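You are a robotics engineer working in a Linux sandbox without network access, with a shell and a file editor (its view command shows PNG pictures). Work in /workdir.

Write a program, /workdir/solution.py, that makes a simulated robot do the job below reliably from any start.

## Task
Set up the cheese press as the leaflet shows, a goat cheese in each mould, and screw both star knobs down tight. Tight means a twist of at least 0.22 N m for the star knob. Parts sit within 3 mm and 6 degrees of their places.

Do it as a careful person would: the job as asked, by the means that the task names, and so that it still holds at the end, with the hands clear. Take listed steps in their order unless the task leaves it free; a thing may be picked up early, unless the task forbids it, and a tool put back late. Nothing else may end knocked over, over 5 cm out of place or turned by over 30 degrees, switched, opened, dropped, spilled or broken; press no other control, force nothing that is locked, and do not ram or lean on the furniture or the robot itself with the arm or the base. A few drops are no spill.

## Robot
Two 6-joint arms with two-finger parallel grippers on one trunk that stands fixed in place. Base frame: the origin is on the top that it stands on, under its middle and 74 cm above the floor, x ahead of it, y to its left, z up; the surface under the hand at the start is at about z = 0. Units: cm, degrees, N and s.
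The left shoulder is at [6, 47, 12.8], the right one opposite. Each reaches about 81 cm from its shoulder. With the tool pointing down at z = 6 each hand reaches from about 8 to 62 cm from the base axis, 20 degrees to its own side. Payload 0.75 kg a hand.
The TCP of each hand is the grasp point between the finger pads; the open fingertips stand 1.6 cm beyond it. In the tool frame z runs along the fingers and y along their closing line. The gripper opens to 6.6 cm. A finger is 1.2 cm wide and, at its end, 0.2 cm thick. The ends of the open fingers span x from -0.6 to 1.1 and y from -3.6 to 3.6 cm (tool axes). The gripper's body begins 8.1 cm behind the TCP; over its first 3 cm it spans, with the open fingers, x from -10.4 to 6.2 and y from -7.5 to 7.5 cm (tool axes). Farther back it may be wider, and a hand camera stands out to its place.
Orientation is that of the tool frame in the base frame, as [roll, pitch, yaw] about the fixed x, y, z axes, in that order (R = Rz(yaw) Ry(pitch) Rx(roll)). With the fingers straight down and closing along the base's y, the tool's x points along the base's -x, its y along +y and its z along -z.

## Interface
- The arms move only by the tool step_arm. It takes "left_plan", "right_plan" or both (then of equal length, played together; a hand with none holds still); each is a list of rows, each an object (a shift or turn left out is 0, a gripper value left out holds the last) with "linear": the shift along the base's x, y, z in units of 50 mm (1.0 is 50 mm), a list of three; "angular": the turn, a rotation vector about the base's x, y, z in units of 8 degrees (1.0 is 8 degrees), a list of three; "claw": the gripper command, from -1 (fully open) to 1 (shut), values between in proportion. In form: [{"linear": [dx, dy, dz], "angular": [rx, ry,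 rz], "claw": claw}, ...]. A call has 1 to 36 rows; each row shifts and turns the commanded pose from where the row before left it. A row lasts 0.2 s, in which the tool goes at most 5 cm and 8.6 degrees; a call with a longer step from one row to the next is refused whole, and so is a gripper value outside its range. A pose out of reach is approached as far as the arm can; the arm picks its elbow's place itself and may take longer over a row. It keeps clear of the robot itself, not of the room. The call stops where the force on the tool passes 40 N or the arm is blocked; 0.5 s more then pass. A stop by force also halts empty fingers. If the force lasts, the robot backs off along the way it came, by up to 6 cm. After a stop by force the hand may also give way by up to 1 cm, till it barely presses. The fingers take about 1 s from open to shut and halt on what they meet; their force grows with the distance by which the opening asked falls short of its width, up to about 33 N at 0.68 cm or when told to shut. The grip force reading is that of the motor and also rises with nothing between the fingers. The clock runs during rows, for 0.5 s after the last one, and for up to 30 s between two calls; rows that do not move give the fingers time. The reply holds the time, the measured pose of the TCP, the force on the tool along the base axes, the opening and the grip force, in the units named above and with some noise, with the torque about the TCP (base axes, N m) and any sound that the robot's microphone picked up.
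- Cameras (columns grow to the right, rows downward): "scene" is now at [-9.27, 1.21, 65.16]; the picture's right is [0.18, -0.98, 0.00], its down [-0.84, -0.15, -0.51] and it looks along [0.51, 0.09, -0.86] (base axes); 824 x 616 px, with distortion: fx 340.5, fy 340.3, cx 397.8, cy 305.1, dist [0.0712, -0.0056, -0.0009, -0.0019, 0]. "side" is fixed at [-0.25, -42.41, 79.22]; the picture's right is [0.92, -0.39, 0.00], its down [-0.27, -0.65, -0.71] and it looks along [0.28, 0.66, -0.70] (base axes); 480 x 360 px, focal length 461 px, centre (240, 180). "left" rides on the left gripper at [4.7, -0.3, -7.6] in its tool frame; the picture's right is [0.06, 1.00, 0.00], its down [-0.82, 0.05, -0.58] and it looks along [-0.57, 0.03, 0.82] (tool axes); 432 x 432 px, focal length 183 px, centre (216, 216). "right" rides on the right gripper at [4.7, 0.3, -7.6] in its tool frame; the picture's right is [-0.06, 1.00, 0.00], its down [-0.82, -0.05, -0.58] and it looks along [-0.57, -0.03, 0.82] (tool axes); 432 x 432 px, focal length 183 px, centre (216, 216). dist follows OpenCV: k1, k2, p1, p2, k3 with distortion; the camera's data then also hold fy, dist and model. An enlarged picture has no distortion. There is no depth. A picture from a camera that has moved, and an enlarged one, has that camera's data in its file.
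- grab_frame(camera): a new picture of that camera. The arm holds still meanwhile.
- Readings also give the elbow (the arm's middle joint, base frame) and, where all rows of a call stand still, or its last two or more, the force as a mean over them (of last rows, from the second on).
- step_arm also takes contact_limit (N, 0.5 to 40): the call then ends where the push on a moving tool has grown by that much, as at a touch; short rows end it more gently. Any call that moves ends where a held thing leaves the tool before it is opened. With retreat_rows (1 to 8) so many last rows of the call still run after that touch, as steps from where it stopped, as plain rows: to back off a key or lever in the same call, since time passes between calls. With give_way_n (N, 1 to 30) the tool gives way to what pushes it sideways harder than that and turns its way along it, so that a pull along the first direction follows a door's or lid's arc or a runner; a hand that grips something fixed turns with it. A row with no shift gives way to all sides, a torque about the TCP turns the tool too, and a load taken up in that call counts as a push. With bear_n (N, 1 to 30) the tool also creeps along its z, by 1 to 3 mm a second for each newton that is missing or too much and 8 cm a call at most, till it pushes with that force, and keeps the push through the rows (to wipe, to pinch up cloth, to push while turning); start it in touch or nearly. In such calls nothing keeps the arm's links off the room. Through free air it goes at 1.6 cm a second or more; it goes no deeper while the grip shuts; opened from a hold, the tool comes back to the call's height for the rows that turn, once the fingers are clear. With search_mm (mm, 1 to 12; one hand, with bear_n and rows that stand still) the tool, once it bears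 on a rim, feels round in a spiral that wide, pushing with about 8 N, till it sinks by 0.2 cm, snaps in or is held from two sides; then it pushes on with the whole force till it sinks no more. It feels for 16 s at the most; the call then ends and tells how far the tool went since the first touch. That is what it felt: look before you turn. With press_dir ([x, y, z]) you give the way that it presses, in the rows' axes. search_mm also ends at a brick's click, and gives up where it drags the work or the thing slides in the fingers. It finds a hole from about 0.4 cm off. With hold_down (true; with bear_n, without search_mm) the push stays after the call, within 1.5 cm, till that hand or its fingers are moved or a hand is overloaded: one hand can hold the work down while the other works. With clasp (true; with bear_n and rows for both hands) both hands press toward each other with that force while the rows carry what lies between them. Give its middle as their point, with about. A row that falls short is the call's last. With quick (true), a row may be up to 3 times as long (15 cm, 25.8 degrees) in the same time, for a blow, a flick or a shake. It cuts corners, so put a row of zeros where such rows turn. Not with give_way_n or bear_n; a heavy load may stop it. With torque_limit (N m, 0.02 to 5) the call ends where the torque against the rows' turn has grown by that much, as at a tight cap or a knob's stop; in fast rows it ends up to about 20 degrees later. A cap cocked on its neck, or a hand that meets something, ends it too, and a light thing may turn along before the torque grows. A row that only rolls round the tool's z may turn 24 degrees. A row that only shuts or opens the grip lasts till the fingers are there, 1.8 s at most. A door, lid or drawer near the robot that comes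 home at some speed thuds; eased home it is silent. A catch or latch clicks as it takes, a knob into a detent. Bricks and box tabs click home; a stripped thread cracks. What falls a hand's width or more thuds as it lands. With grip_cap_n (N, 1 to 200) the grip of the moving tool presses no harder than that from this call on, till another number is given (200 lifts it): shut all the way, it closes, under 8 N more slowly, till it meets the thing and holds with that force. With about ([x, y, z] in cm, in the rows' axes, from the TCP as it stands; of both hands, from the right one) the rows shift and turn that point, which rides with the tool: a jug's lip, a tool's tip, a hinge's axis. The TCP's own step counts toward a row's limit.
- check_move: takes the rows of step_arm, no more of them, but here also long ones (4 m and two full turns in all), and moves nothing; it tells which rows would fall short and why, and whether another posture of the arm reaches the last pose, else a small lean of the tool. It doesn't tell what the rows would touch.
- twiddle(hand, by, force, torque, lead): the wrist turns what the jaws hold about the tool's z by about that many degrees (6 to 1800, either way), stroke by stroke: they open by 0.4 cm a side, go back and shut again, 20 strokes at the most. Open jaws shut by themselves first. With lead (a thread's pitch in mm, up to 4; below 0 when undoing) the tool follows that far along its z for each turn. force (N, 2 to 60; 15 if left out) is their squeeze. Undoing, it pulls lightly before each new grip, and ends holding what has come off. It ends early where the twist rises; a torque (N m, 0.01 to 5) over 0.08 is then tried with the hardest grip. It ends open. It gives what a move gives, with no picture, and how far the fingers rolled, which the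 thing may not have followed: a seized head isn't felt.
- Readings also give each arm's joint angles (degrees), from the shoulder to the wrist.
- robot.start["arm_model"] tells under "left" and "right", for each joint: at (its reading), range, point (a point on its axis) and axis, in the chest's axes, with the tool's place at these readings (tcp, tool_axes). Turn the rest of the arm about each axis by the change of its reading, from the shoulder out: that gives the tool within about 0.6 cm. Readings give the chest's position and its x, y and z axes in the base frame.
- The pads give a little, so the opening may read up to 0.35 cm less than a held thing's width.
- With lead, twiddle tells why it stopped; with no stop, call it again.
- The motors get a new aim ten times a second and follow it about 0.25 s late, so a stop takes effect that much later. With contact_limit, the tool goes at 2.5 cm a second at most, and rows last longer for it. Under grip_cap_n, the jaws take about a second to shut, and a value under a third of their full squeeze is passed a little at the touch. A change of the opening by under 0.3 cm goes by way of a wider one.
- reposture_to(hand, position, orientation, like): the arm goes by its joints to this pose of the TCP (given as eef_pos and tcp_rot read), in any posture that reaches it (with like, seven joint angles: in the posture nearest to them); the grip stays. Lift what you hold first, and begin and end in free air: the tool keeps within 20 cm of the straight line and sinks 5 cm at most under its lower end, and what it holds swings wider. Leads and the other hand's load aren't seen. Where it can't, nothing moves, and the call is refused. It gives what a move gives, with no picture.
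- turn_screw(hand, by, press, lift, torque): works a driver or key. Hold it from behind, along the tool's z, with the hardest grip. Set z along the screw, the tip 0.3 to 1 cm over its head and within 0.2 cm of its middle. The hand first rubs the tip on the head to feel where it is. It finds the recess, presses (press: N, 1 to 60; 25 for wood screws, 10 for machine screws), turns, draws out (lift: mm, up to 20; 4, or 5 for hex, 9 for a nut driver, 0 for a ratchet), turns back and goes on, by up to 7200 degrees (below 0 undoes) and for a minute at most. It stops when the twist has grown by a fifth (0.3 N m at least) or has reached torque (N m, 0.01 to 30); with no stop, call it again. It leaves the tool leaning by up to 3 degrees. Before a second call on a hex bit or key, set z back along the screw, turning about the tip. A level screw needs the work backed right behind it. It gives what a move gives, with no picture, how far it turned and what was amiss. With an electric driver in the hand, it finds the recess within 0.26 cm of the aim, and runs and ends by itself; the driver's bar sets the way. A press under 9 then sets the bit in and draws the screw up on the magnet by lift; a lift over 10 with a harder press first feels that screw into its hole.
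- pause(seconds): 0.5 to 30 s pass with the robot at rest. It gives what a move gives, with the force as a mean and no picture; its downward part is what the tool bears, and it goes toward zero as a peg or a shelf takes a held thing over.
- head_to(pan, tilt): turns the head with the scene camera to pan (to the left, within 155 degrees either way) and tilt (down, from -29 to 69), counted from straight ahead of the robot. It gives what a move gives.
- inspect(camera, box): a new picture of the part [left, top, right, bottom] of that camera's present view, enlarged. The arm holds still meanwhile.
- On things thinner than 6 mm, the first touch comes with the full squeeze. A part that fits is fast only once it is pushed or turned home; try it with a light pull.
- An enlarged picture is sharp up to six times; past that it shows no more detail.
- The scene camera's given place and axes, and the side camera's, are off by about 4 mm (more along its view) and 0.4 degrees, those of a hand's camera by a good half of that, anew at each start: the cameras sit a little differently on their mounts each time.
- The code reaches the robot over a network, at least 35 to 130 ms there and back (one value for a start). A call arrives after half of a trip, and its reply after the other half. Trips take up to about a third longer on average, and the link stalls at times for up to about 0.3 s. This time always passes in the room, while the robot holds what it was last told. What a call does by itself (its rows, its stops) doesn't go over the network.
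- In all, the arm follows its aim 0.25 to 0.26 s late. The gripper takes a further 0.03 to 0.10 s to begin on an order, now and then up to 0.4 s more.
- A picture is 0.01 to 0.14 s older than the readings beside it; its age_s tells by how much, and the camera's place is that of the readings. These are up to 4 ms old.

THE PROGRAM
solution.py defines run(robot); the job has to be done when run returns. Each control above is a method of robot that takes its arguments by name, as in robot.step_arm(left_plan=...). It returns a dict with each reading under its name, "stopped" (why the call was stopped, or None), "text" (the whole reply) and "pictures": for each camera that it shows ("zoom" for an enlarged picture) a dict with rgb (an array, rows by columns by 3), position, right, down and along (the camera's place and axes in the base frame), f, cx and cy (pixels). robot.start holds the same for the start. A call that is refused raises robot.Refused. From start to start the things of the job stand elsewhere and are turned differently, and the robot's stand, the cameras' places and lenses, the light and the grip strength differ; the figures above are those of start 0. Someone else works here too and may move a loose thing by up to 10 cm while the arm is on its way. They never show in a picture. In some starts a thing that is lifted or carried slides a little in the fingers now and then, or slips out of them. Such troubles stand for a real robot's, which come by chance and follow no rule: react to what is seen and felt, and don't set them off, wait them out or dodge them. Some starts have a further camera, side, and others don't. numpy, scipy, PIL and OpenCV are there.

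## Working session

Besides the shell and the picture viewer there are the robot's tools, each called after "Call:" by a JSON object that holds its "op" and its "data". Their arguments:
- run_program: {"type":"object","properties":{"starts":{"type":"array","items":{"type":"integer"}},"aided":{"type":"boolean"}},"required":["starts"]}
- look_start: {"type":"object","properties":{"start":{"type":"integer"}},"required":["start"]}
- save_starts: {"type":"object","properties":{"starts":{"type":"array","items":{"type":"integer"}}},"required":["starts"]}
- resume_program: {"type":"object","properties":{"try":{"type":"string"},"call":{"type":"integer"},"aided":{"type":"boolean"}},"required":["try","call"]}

Start 0 reads:
clock: 0.0
left_eef_pos: [36.36, 46.21, 27.45]
left_tcp_rot: [179.8, -0.8, -180.0]
left_contact_force: [0.1, -0.5, -0.2]
left_torque: [-0.04, -0.03, 0.04]
left_opening: 6.6
left_finger_force: 0.2
left_joint angles: [1.6, -9.5, 0.0, 91.7, -0.1, 98.6, 1.5]
left_elbow: [6.91, 46.99, 43.41]
right_eef_pos: [35.25, -3.04, 21.99]
right_tcp_rot: [-179.7, -0.2, -179.8]
right_contact_force: [1.5, 1.1, 1.0]
right_torque: [-0.03, 0.01, -0.03]
right_opening: 6.6
right_finger_force: 0.2
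right_joint angles: [56.4, 46.0, 0.0, 19.1, 0.0, 115.3, 56.1]
right_elbow: [20.21, -25.6, 29.41]
chest position: [-0.0, -0.01, 12.81]
chest axes: [[1.0, 0.0, 0.0], [0.0, 1.0, 0.0], [0.0, 0.0, 1.0]]
head pan, tilt: [10.1, 59.0]
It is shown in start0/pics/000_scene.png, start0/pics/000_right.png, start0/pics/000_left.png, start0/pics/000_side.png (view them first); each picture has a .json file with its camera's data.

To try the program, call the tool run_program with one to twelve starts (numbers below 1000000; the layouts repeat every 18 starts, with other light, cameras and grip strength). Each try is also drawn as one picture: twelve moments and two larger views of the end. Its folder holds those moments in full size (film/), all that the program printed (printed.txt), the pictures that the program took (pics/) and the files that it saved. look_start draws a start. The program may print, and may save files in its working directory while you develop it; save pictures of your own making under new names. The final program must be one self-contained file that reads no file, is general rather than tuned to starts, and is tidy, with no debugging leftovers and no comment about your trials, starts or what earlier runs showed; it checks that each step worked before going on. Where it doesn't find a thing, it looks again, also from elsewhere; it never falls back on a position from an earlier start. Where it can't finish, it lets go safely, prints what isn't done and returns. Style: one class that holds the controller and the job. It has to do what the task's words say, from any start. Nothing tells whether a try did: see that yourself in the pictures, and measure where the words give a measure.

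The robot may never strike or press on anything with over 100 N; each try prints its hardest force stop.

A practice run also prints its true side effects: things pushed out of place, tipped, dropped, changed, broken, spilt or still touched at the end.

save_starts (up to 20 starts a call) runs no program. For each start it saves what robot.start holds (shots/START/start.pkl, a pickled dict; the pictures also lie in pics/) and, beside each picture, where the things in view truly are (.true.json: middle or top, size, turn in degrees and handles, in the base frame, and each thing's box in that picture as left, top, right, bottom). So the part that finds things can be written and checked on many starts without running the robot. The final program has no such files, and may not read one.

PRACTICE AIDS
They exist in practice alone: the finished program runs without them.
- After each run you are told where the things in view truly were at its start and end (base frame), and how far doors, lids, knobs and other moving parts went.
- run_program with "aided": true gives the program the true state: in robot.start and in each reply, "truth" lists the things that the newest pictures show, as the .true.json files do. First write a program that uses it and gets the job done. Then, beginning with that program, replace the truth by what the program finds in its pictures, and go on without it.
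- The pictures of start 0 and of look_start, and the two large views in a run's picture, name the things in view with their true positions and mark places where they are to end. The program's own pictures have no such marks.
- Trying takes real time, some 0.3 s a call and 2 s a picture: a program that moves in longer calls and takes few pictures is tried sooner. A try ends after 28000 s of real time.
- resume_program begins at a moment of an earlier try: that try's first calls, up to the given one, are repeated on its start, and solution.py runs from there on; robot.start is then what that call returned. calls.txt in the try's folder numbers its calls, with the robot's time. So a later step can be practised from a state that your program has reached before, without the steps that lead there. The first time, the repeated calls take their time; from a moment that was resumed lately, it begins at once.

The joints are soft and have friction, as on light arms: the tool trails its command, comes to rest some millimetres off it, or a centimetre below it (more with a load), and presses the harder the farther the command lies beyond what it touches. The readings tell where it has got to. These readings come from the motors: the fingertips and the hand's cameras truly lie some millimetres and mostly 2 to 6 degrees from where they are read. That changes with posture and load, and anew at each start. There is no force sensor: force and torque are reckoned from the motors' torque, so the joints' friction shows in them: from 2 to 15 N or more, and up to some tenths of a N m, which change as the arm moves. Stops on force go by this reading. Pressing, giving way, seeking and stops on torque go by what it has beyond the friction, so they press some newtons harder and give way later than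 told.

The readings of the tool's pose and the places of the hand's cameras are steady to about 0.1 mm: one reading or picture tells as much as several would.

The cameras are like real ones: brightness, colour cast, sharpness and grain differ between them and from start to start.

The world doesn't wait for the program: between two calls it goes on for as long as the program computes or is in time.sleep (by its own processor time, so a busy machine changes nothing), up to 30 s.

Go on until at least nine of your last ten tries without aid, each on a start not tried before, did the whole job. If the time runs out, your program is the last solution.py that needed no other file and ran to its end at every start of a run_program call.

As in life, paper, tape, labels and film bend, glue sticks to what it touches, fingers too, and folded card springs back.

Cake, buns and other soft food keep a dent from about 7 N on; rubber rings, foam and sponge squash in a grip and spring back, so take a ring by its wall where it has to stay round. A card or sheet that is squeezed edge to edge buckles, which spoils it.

```bash
cd /workdir; ls -laR . | head -50; for f in start0/pics/*.json; do echo $f; cat $f; echo; done; nproc; free -g; python3 -c "import numpy, scipy, cv2, PIL; print(numpy.__version__, scipy.__version__, cv2.__version__, PIL.__version__)"
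```

```text
.:
total 16
drwxr-xr-x  4 agent agent 4096 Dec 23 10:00 .
drwxr-xr-x 22 root  root  4096 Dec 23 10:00 ..
drwxr-xr-x  2 agent agent 4096 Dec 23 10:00 pics
drwxr-xr-x  3 agent agent 4096 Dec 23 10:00 start0

./pics:
total 8
drwxr-xr-x 2 agent agent 4096 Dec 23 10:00 .
drwxr-xr-x 4 agent agent 4096 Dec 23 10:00 ..

./start0:
total 12
drwxr-xr-x 3 agent agent 4096 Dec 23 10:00 .
drwxr-xr-x 4 agent agent 4096 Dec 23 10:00 ..
drwxr-xr-x 2 agent agent 4096 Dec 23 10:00 pics

./start0/pics:
total 1444
drwxr-xr-x 2 agent agent   4096 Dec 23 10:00 .
drwxr-xr-x 3 agent agent   4096 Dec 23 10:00 ..
-rw-r--r-- 1 agent agent    193 Jan  1  1970 000_left.json
-rw-r--r-- 1 agent agent 235297 Jan  1  1970 000_left.png
-rw-r--r-- 1 agent agent    196 Jan  1  1970 000_right.json
-rw-r--r-- 1 agent agent 253704 Jan  1  1970 000_right.png
-rw-r--r-- 1 agent agent    273 Jan  1  1970 000_scene.json
-rw-r--r-- 1 agent agent 668488 Jan  1  1970 000_scene.png
-rw-r--r-- 1 agent agent    196 Jan  1  1970 000_side.json
-rw-r--r-- 1 agent agent 287803 Jan  1  1970 000_side.png
start0/pics/000_left.json
{"position": [31.8, 45.96, 35.16], "right": [-0.0584, 0.9983, 0.0028], "down": [0.8253, 0.0468, 0.5628], "along": [0.5616, 0.0352, -0.8266], "f": 183.0, "cx": 216.0, "cy": 216.0, "age_s": 0.09}
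start0/pics/000_right.json
{"position": [30.51, -2.66, 29.61], "right": [0.0573, 0.9983, -0.0069], "down": [0.8191, -0.0431, 0.572], "along": [0.5707, -0.0385, -0.8203], "f": 183.0, "cx": 216.0, "cy": 216.0, "age_s": 0.076}
start0/pics/000_scene.json
{"position": [-9.27, 1.21, 65.16], "right": [0.1761, -0.9844, 0.0], "down": [-0.8441, -0.151, -0.5145], "along": [0.5065, 0.0906, -0.8575], "f": 340.5, "cx": 397.8, "cy": 305.1, "fy": 340.3, "dist": [0.0712, -0.0056, -0.0009, -0.0019, 0], "model": "radial", "age_s": 0.091}
start0/pics/000_side.json
{"position": [-0.25, -42.41, 79.22], "right": [0.9227, -0.3856, 0.0], "down": [-0.2697, -0.6455, -0.7146], "along": [0.2755, 0.6593, -0.6996], "f": 460.8, "cx": 240.0, "cy": 180.0, "age_s": 0.075}
2
               total        used        free      shared  buff/cache   available
Mem:               3           0           3           0           0           3
Swap:              0           0           0
2.3.5 1.16.1 4.12.0 12.3.0
```

View /workdir/start0/pics/000_scene.png

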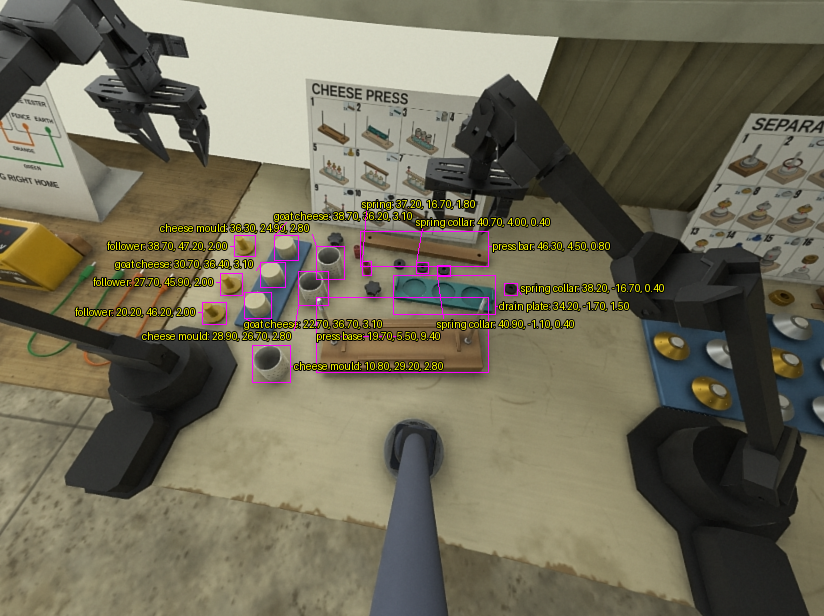

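View /workdir/start0/pics/000_right.png

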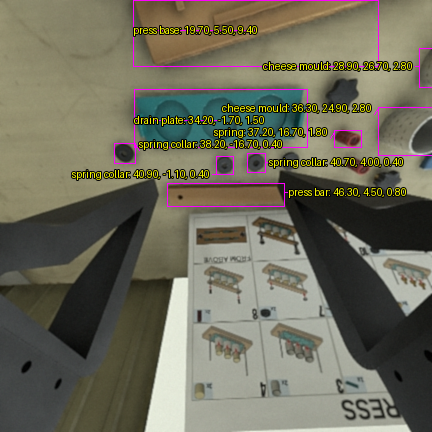

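View /workdir/start0/pics/000_left.png

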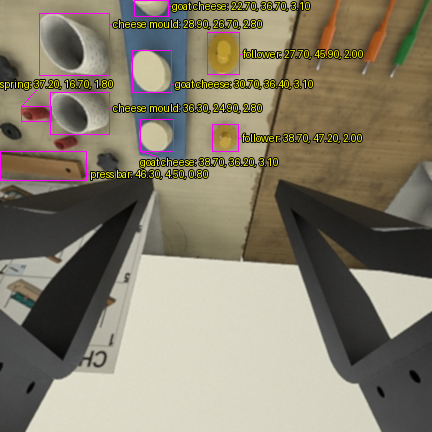

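View /workdir/start0/pics/000_side.png

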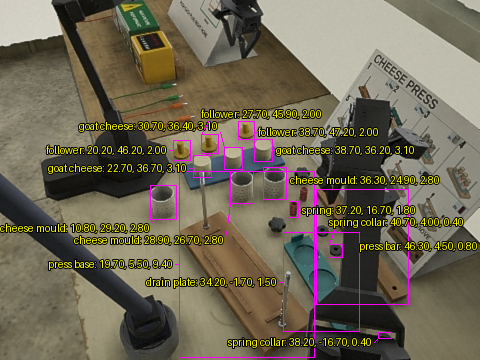

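Call:
{"op": "save_starts", "data": {"starts": [0,1,2,3,4,5,6,7,8,9,10,11,12,13,14,15,16,17]}}

```text
shots/0: start.pkl, pics/000_scene.true.json, pics/000_right.true.json, pics/000_left.true.json, pics/000_side.true.json
shots/1: start.pkl, pics/000_scene.true.json, pics/000_right.true.json, pics/000_left.true.json, pics/000_side.true.json
shots/2: start.pkl, pics/000_scene.true.json, pics/000_right.true.json, pics/000_left.true.json, pics/000_side.true.json
shots/3: start.pkl, pics/000_scene.true.json, pics/000_right.true.json, pics/000_left.true.json, pics/000_side.true.json
shots/4: start.pkl, pics/000_scene.true.json, pics/000_right.true.json, pics/000_left.true.json, pics/000_side.true.json
shots/5: start.pkl, pics/000_scene.true.json, pics/000_right.true.json, pics/000_left.true.json, pics/000_side.true.json
shots/6: start.pkl, pics/000_scene.true.json, pics/000_right.true.json, pics/000_left.true.json, pics/000_side.true.json
shots/7: start.pkl, pics/000_scene.true.json, pics/000_right.true.json, pics/000_left.true.json, pics/000_side.true.json
shots/8: start.pkl, pics/000_scene.true.json, pics/000_right.true.json, pics/000_left.true.json, pics/000_side.true.json
shots/9: start.pkl, pics/000_scene.true.json, pics/000_right.true.json, pics/000_left.true.json, pics/000_side.true.json
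shots/10: start.pkl, pics/000_scene.true.json, pics/000_right.true.json, pics/000_left.true.json, pics/000_side.true.json
shots/11: start.pkl, pics/000_scene.true.json, pics/000_right.true.json, pics/000_left.true.json, pics/000_side.true.json
shots/12: start.pkl, pics/000_scene.true.json, pics/000_right.true.json, pics/000_left.true.json, pics/000_side.true.json
shots/13: start.pkl, pics/000_scene.true.json, pics/000_right.true.json, pics/000_left.true.json, pics/000_side.true.json
shots/14: start.pkl, pics/000_scene.true.json, pics/000_right.true.json, pics/000_left.true.json, pics/000_side.true.json
shots/15: start.pkl, pics/000_scene.true.json, pics/000_right.true.json, pics/000_left.true.json, pics/000_side.true.json
shots/16: start.pkl, pics/000_scene.true.json, pics/000_right.true.json, pics/000_left.true.json, pics/000_side.true.json
shots/17: start.pkl, pics/000_scene.true.json, pics/000_right.true.json, pics/000_left.true.json, pics/000_side.true.json
```

```bash
cd /workdir; ls shots/0 shots/0/pics; cat shots/0/pics/000_scene.true.json; python3 -c "
import pickle,pprint
s=pickle.load(open('shots/0/start.pkl','rb'))
for k,v in s.items():
    if k=='pictures':
        for c,p in v.items(): print(c,{a:(b if a!='rgb' else b.shape) for a,b in p.items()})
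    else: print(k,':',v)
"
```

```text
shots/0:
pics
start.pkl

shots/0/pics:
000_left.json
000_left.png
000_left.true.json
000_right.json
000_right.png
000_right.true.json
000_scene.json
000_scene.png
000_scene.true.json
000_side.json
000_side.png
000_side.true.json
{"time_s": 0.0, "things": [{"name": "press base", "centre": [19.7, 5.5, 9.4], "size": [32.0, 11.0, 18.7], "yaw": -80.0, "tilt": 0, "foot_top_z": [0.0, 18.7], "box": [316, 297, 488, 372]}, {"name": "drain plate", "centre": [34.2, -1.7, 1.5], "size": [22.0, 6.2, 3.0], "yaw": -90.0, "tilt": 0, "foot_top_z": [0.0, 3.0], "box": [393, 275, 495, 314]}, {"name": "cheese mould", "centre": [10.8, 29.2, 2.8], "size": [5.2, 5.2, 5.6], "yaw": -74.0, "tilt": 0, "foot_top_z": [0.0, 5.6], "box": [252, 345, 290, 382]}, {"name": "goat cheese", "centre": [22.7, 36.7, 3.1], "size": [4.3, 4.3, 3.8], "yaw": -92.0, "tilt": 0, "foot_top_z": [1.2, 5.0], "box": [244, 292, 271, 318]}, {"name": "follower", "centre": [20.2, 46.2, 2.0], "size": [4.4, 4.4, 4.0], "yaw": -99.0, "tilt": 0, "foot_top_z": [0.0, 4.0], "box": [202, 302, 226, 324]}, {"name": "cheese mould", "centre": [28.9, 26.7, 2.8], "size": [5.2, 5.2, 5.6], "yaw": -84.0, "tilt": 0, "foot_top_z": [0.0, 5.6], "box": [298, 271, 328, 305]}, {"name": "goat cheese", "centre": [30.7, 36.4, 3.1], "size": [4.3, 4.3, 3.8], "yaw": -92.0, "tilt": 0, "foot_top_z": [1.2, 5.0], "box": [260, 262, 285, 287]}, {"name": "follower", "centre": [27.7, 45.9, 2.0], "size": [4.4, 4.4, 4.0], "yaw": -78.0, "tilt": 0, "foot_top_z": [0.0, 4.0], "box": [220, 273, 242, 295]}, {"name": "cheese mould", "centre": [36.3, 24.9, 2.8], "size": [5.2, 5.2, 5.6], "yaw": -91.0, "tilt": 0, "foot_top_z": [0.0, 5.6], "box": [316, 246, 344, 279]}, {"name": "goat cheese", "centre": [38.7, 36.2, 3.1], "size": [4.3, 4.3, 3.8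], "yaw": -92.0, "tilt": 0, "foot_top_z": [1.2, 5.0], "box": [274, 235, 298, 260]}, {"name": "follower", "centre": [38.7, 47.2, 2.0], "size": [4.4, 4.4, 4.0], "yaw": -85.0, "tilt": 0, "foot_top_z": [0.0, 4.0], "box": [234, 235, 255, 256]}, {"name": "press bar", "centre": [46.3, 4.5, 0.8], "size": [31.0, 3.4, 1.6], "yaw": -92.0, "tilt": 0, "foot_top_z": [0.0, 1.6], "box": [360, 231, 488, 266]}, {"name": "spring collar", "centre": [38.2, -16.7, 0.4], "size": [2.8, 2.8, 0.8], "yaw": -108.0, "tilt": 0, "foot_top_z": [0.0, 0.8], "box": [504, 283, 517, 295]}, {"name": "spring collar", "centre": [40.7, 4.0, 0.4], "size": [2.8, 2.8, 0.8], "yaw": -96.0, "tilt": 0, "foot_top_z": [0.0, 0.8], "box": [416, 262, 428, 273]}, {"name": "spring", "centre": [37.2, 16.7, 1.8], "size": [1.9, 1.9, 3.6], "yaw": -79.0, "tilt": 0, "foot_top_z": [0.0, 3.6], "box": [362, 261, 371, 275]}, {"name": "spring collar", "centre": [40.9, -1.1, 0.4], "size": [2.8, 2.8, 0.8], "yaw": -99.0, "tilt": 0, "foot_top_z": [0.0, 0.8], "box": [437, 265, 450, 276]}]}stopped : None
text : clock: 0.0
left_eef_pos: [36.36, 46.21, 27.45]
left_tcp_rot: [179.8, -0.8, -180.0]
left_contact_force: [0.1, -0.5, -0.2]
left_torque: [-0.04, -0.03, 0.04]
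left_opening: 6.6
left_finger_force: 0.2
left_joint angles: [1.6, -9.5, 0.0, 91.7, -0.1, 98.6, 1.5]
left_elbow: [6.91, 46.99, 43.41]
right_eef_pos: [35.25, -3.04, 21.99]
right_tcp_rot: [-179.7, -0.2, -179.8]
right_contact_force: [1.5, 1.1, 1.0]
right_torque: [-0.03, 0.01, -0.03]
right_opening: 6.6
right_finger_force: 0.2
right_joint angles: [56.4, 46.0, 0.0, 19.1, 0.0, 115.3, 56.1]
right_elbow: [20.21, -25.6, 29.41]
chest position: [-0.0, -0.01, 12.81]
chest axes: [[1.0, 0.0, 0.0], [0.0, 1.0, 0.0], [0.0, 0.0, 1.0]]
head pan, tilt: [10.1, 59.0]
clock : 0.0
left_eef_pos : [36.36, 46.21, 27.45]
left_tcp_rot : [179.8, -0.8, -180.0]
left_contact_force : [0.1, -0.5, -0.2]
left_torque : [-0.04, -0.03, 0.04]
left_opening : 6.6
left_finger_force : 0.2
left_joint angles : [1.6, -9.5, 0.0, 91.7, -0.1, 98.6, 1.5]
left_elbow : [6.91, 46.99, 43.41]
right_eef_pos : [35.25, -3.04, 21.99]
right_tcp_rot : [-179.7, -0.2, -179.8]
right_contact_force : [1.5, 1.1, 1.0]
right_torque : [-0.03, 0.01, -0.03]
right_opening : 6.6
right_finger_force : 0.2
right_joint angles : [56.4, 46.0, 0.0, 19.1, 0.0, 115.3, 56.1]
right_elbow : [20.21, -25.6, 29.41]
chest position : [-0.0, -0.01, 12.81]
chest axes : [[1.0, 0.0, 0.0], [0.0, 1.0, 0.0], [0.0, 0.0, 1.0]]
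head pan, tilt : [10.1, 59.0]
scene {'position': array([-9.27,  1.21, 65.16]), 'right': array([ 0.1761, -0.9844,  0.    ]), 'down': array([-0.8441, -0.151 , -0.5145]), 'along': array([ 0.5065,  0.0906, -0.8575]), 'f': 340.5, 'cx': 397.8, 'cy': 305.1, 'fy': 340.3, 'dist': array([ 0.0712, -0.0056, -0.0009, -0.0019,  0.    ]), 'model': 'radial', 'age_s': 0.091, 'rgb': (616, 824, 3)}
right {'position': array([30.51, -2.66, 29.61]), 'right': array([ 0.0573,  0.9983, -0.0069]), 'down': array([ 0.8191, -0.0431,  0.572 ]), 'along': array([ 0.5707, -0.0385, -0.8203]), 'f': 183.0, 'cx': 216.0, 'cy': 216.0, 'age_s': 0.076, 'rgb': (432, 432, 3)}
left {'position': array([31.8 , 45.96, 35.16]), 'right': array([-0.0584,  0.9983,  0.0028]), 'down': array([0.8253, 0.0468, 0.5628]), 'along': array([ 0.5616,  0.0352, -0.8266]), 'f': 183.0, 'cx': 216.0, 'cy': 216.0, 'age_s': 0.09, 'rgb': (432, 432, 3)}
side {'position': array([ -0.25, -42.41,  79.22]), 'right': array([ 0.9227, -0.3856,  0.    ]), 'down': array([-0.2697, -0.6455, -0.7146]), 'along': array([ 0.2755,  0.6593, -0.6996]), 'f': 460.8, 'cx': 240.0, 'cy': 180.0, 'age_s': 0.075, 'rgb': (360, 480, 3)}
arm_model : {'left': {'at': [1.58, -9.49, 0.0, 91.73, -0.15, 98.61, 1.5], 'range': [[-175.0, 175.0], [-104.0, 70.0], [0.0, 0.0], [2.0, 178.0], [-175.0, 175.0], [-105.0, 126.0], [-175.0, 175.0]], 'point': [[6.0, 47.0, -4.8], [6.0, 47.0, 0.0], [6.0, 47.0, 0.0], [6.92, 46.97, 30.57], [26.73, 46.43, 33.28], [36.64, 46.16, 34.63], [36.49, 46.19, 24.16]], 'axis': [[0.0, 0.0, -1.0], [0.0275, 0.9996, 0.0], [0.0, 0.0, 0.0], [0.0275, 0.9996, 0.0], [-0.9905, 0.0273, -0.1351], [0.0272, 0.9996, 0.0025], [0.0146, -0.0029, 0.9999]], 'slides': [False, False, False, False, False, False, False], 'tcp': [36.35, 46.21, 14.66], 'tool_axes': [[-0.9999, 0.0002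, 0.0138], [0.0003, 1.0, 0.0029], [-0.0138, 0.0029, -0.9999]]}, 'right': {'at': [56.38, 46.02, 0.0, 19.11, -0.02, 115.25, 56.11], 'range': [[-175.0, 175.0], [-104.0, 70.0], [0.0, 0.0], [2.0, 178.0], [-175.0, 175.0], [-105.0, 126.0], [-175.0, 175.0]], 'point': [[6.0, -47.0, -4.8], [6.0, -47.0, 0.0], [6.0, -47.0, 0.0], [20.24, -25.58, 16.55], [30.29, -10.47, 24.96], [35.31, -2.92, 29.17], [35.28, -2.98, 18.7]], 'axis': [[0.0, 0.0, 1.0], [-0.8327, 0.5537, 0.0], [0.0, 0.0, 0.0], [-0.8327, 0.5537, 0.0], [0.5024, 0.7555, 0.4206], [-0.8326, 0.5538, -0.0003], [-0.0035, -0.0057, -1.0]], 'slides': [False, False, False, False, False, False, False], 'tcp': [35.25, -3.03, 9.2], 'tool_axes': [[-1.0, -0.0037, 0.0027], [-0.0037, 1.0, -0.0057], [-0.0027, -0.0057, -1.0]]}}
```

```bash
cd /workdir; python3 -c "
from PIL import Image
import os
for j in range(3):
    W=Image.new('RGB',(824*2,616*3))
    for i in range(6):
        W.paste(Image.open(f'shots/{j*6+i}/pics/000_scene.png'),((i%2)*824,(i//2)*616))
    W.save(f'pics/m{j}.png')
"; ls shots/*/pics | grep -c side.png
```

```text
18
```

View /workdir/pics/m0.png

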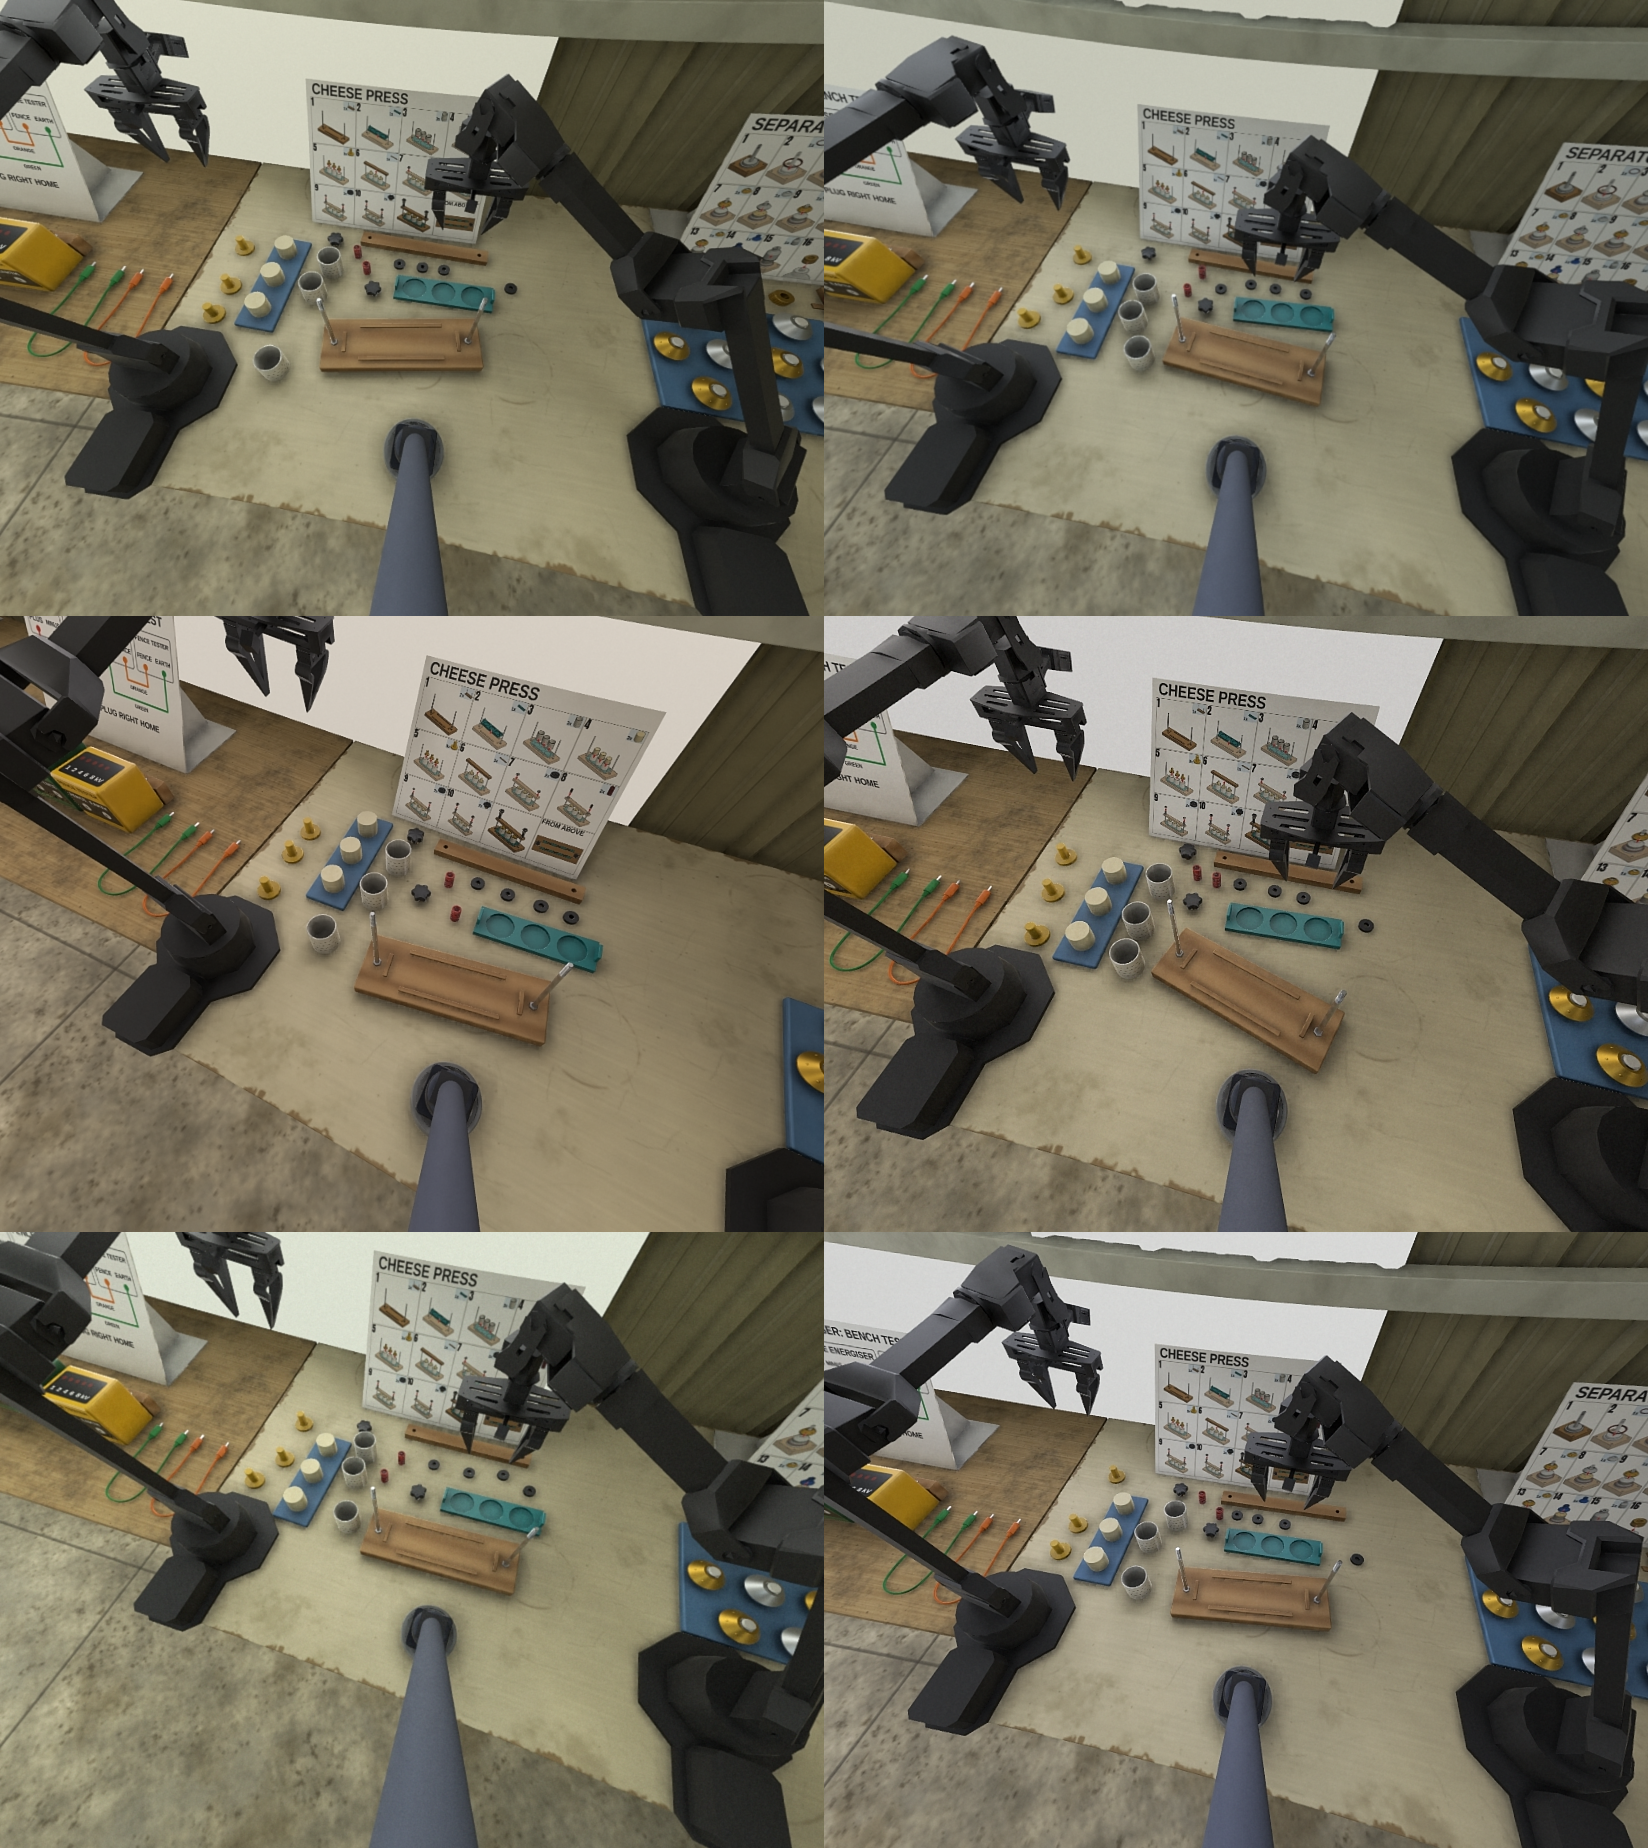

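View /workdir/pics/m1.png

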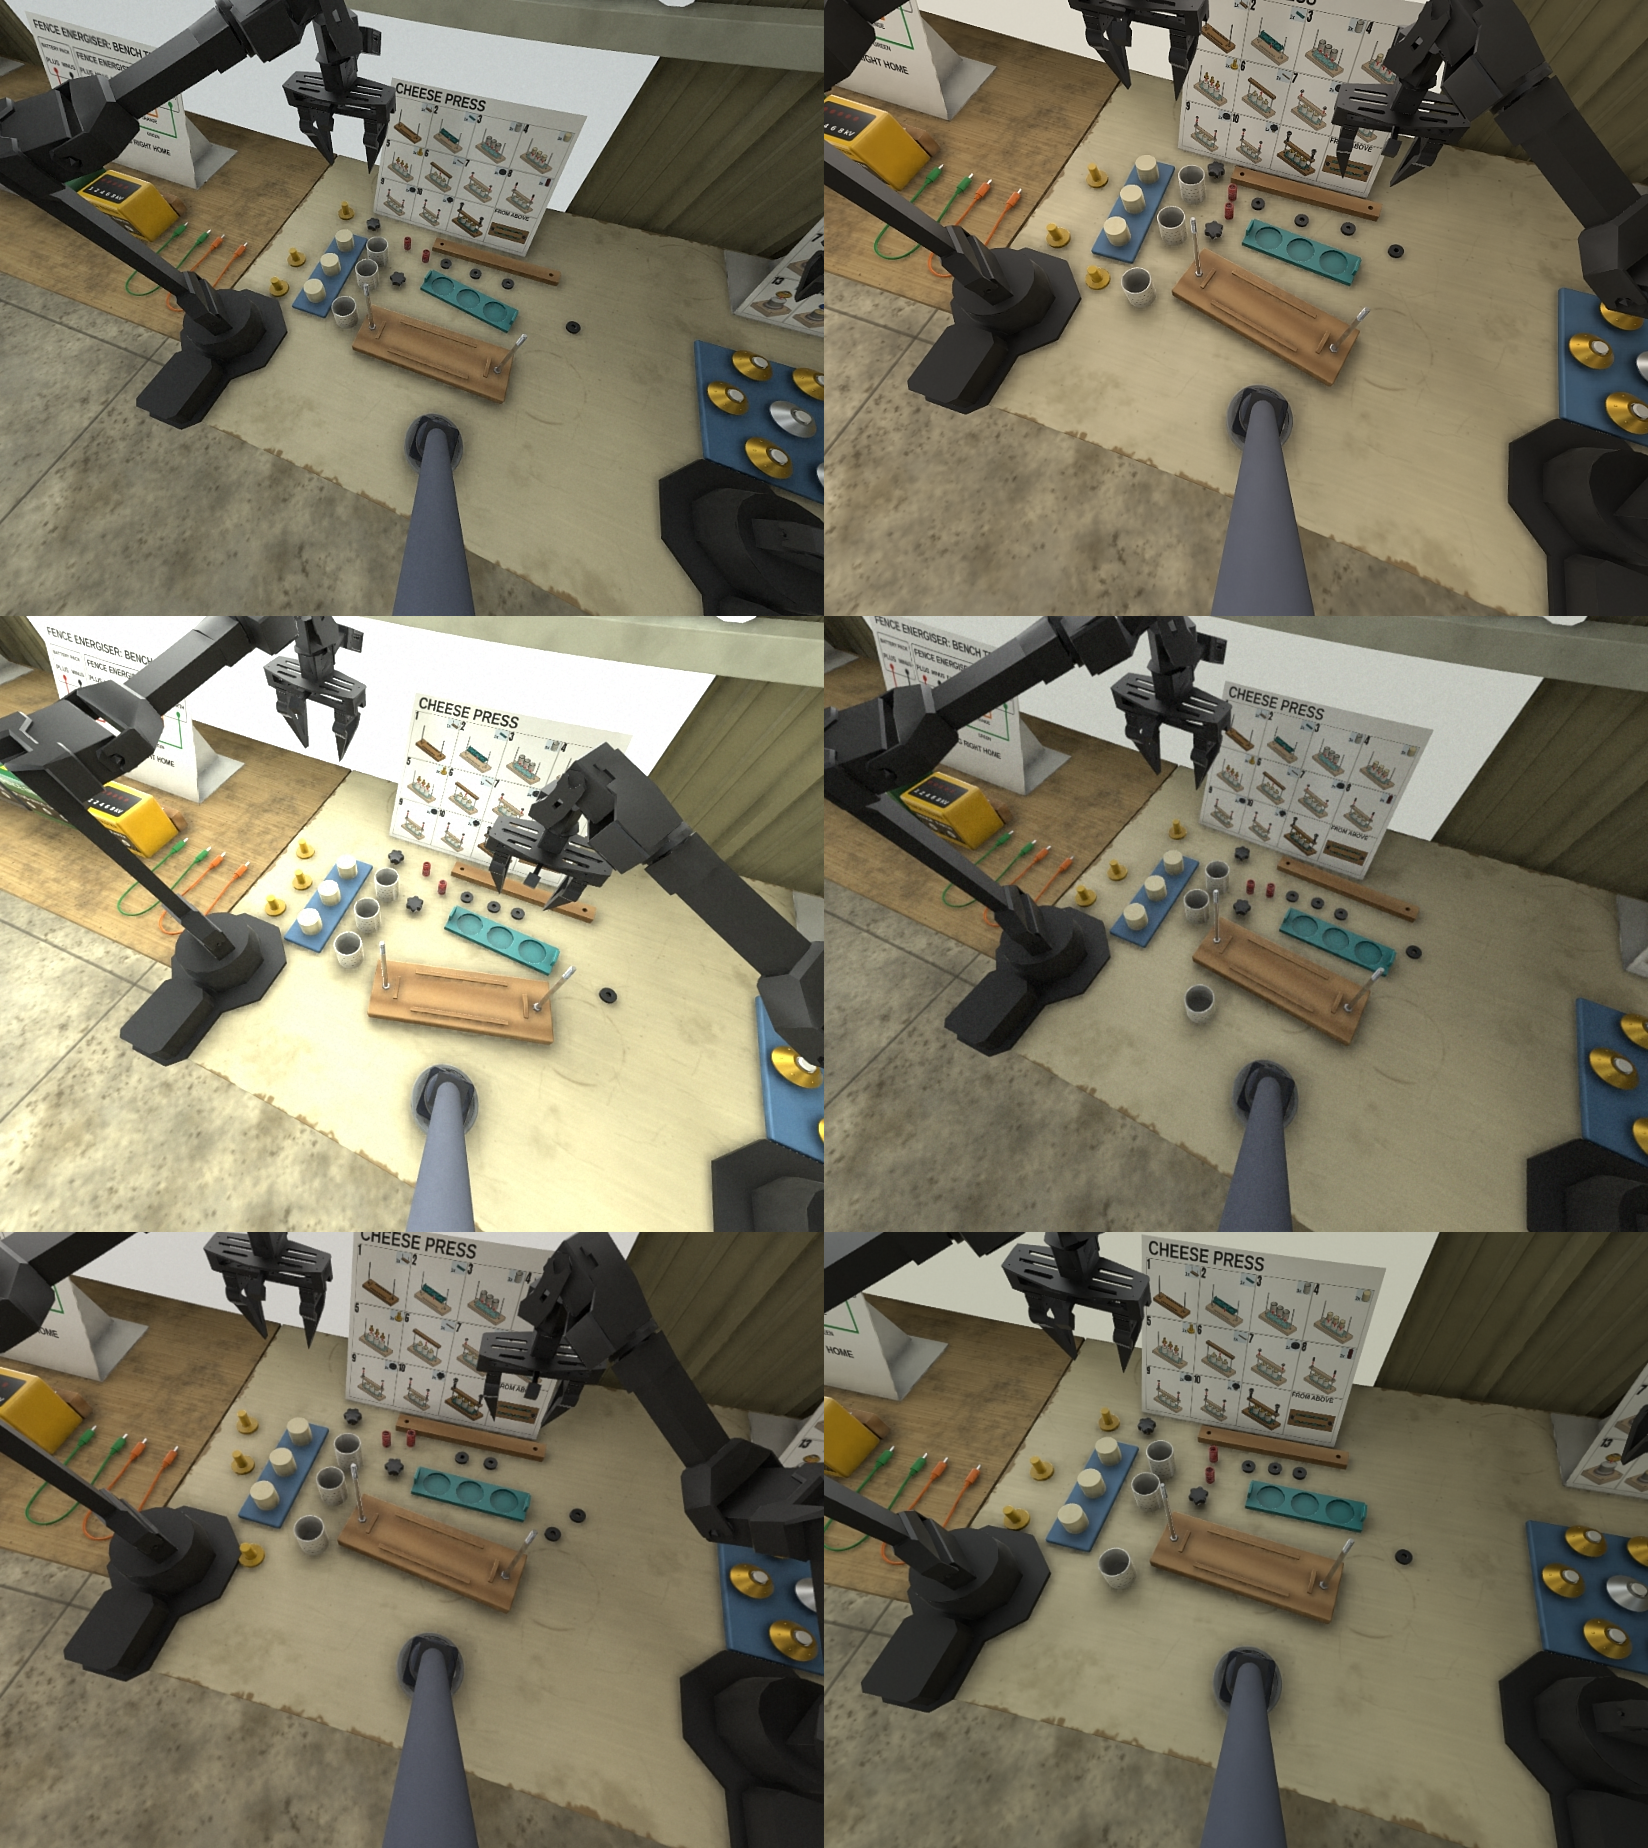

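View /workdir/pics/m2.png

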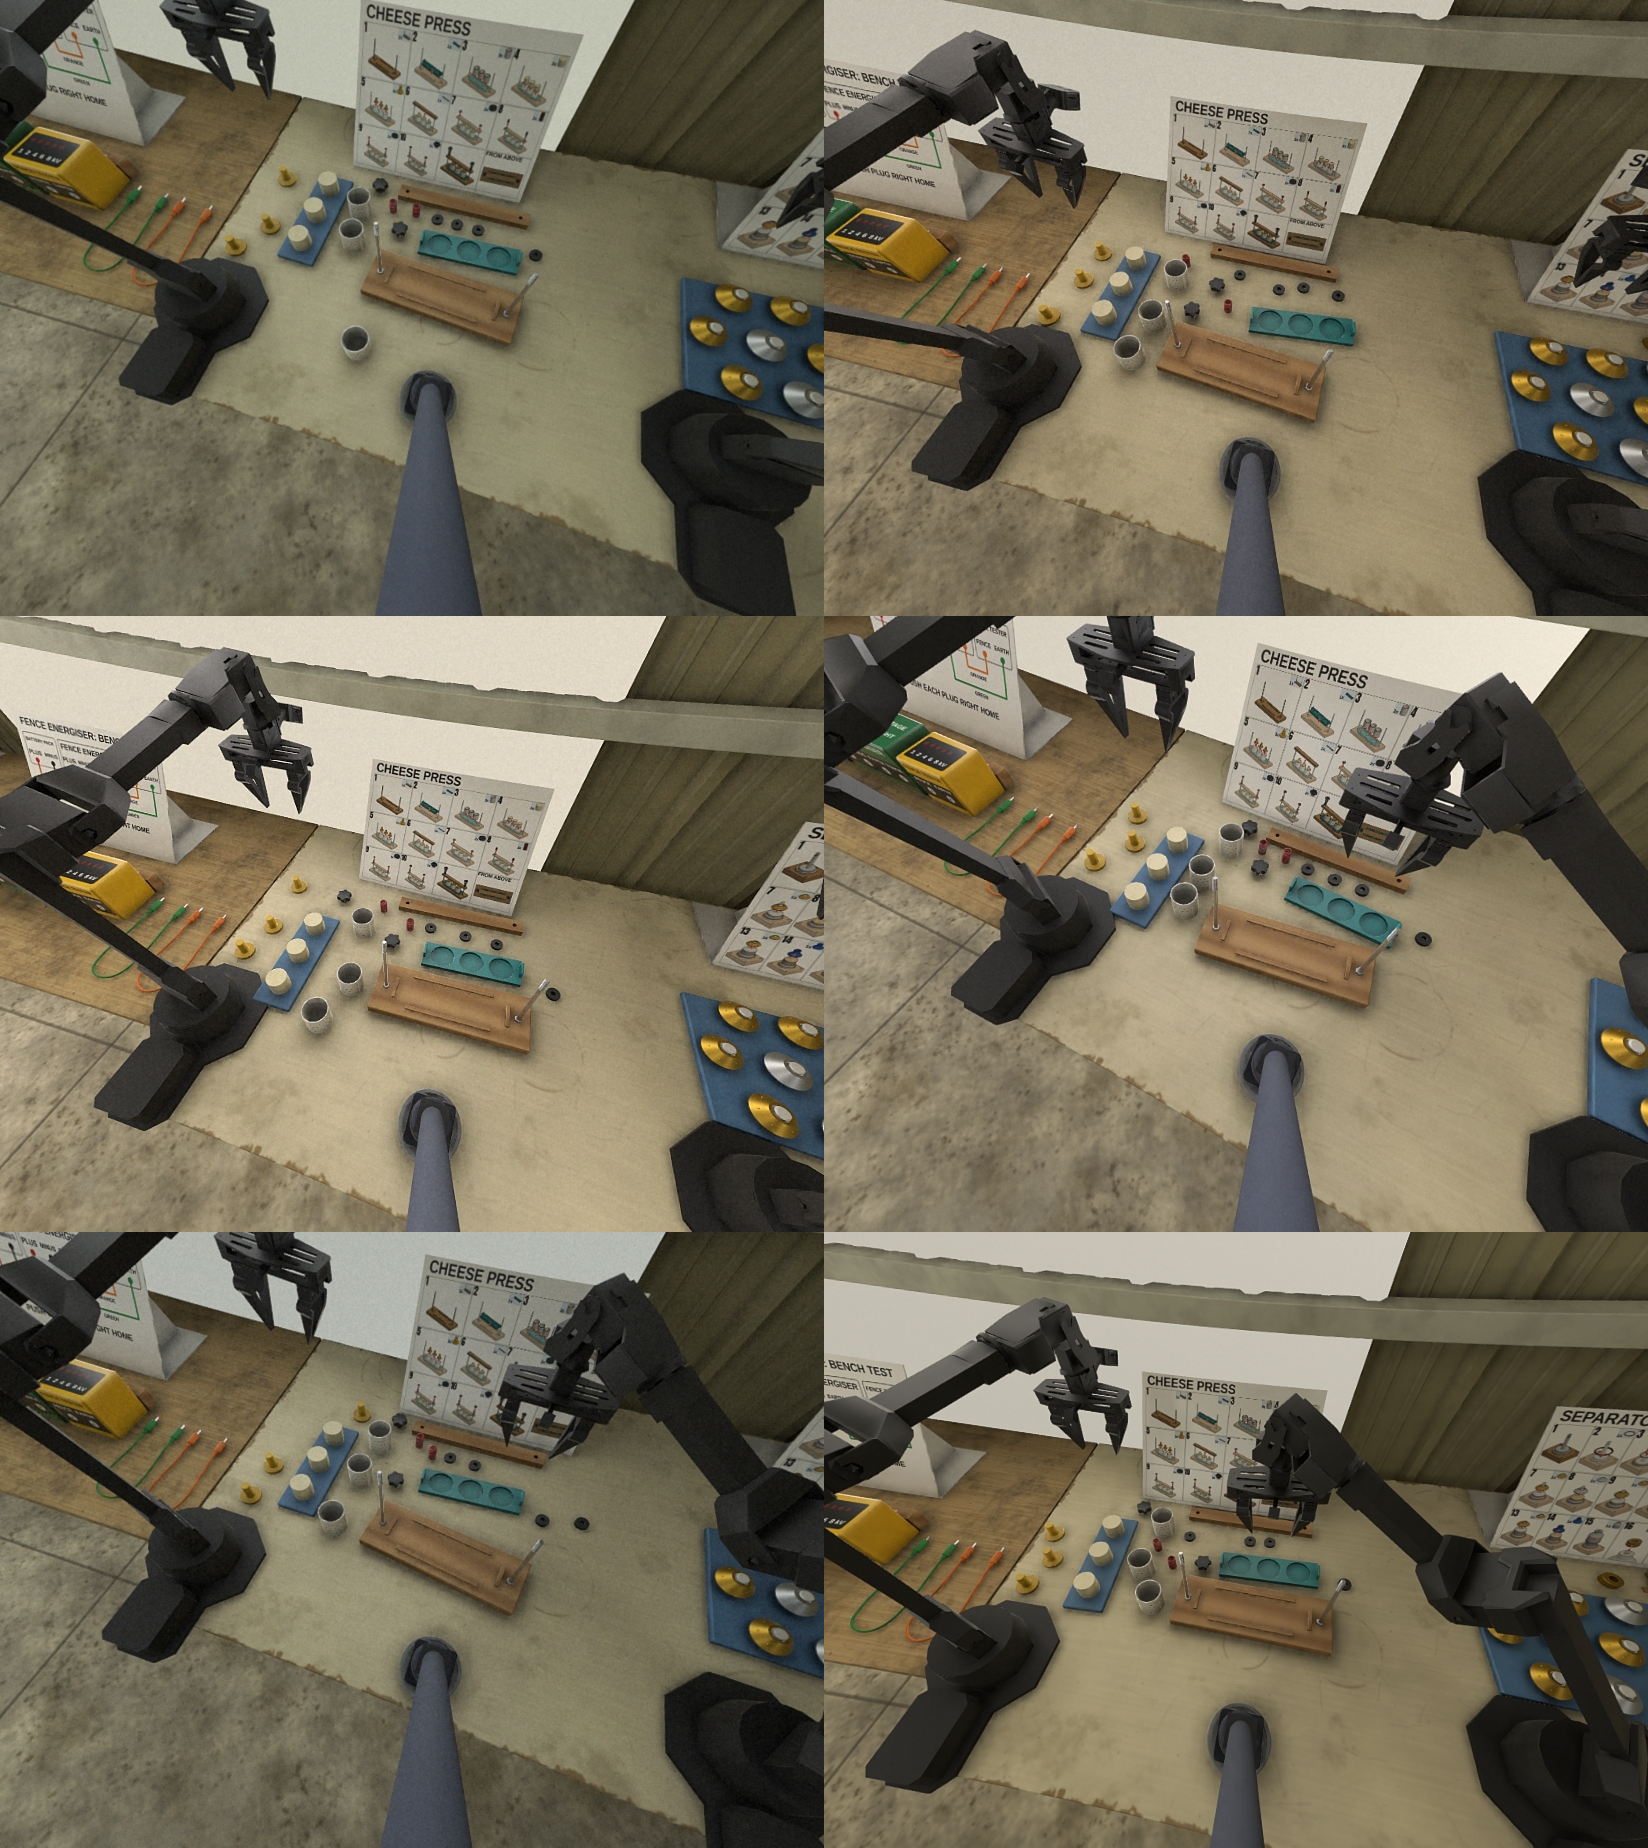

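```bash
cd /workdir; cat > solution.py <<'E'
def run(robot):
    print(robot.start.get('truth'))
    print([m for m in dir(robot) if not m.startswith('_')])
    for box in ([390,30,680,270],[410,60,540,160],[530,70,670,170],[395,120,530,220],[510,140,650,250],[470,180,600,270],[340,280,470,400],[470,320,600,440],[250,180,420,310],[400,200,520,310],[465,270,615,370],[290,260,400,350]):
        r=robot.inspect(camera='scene',box=box)
        print({k:(v if k!='rgb' else v.shape) for k,v in r['pictures']['zoom'].items()})
    print(r['text'], r.keys())
E
```

```text
(no output)
```

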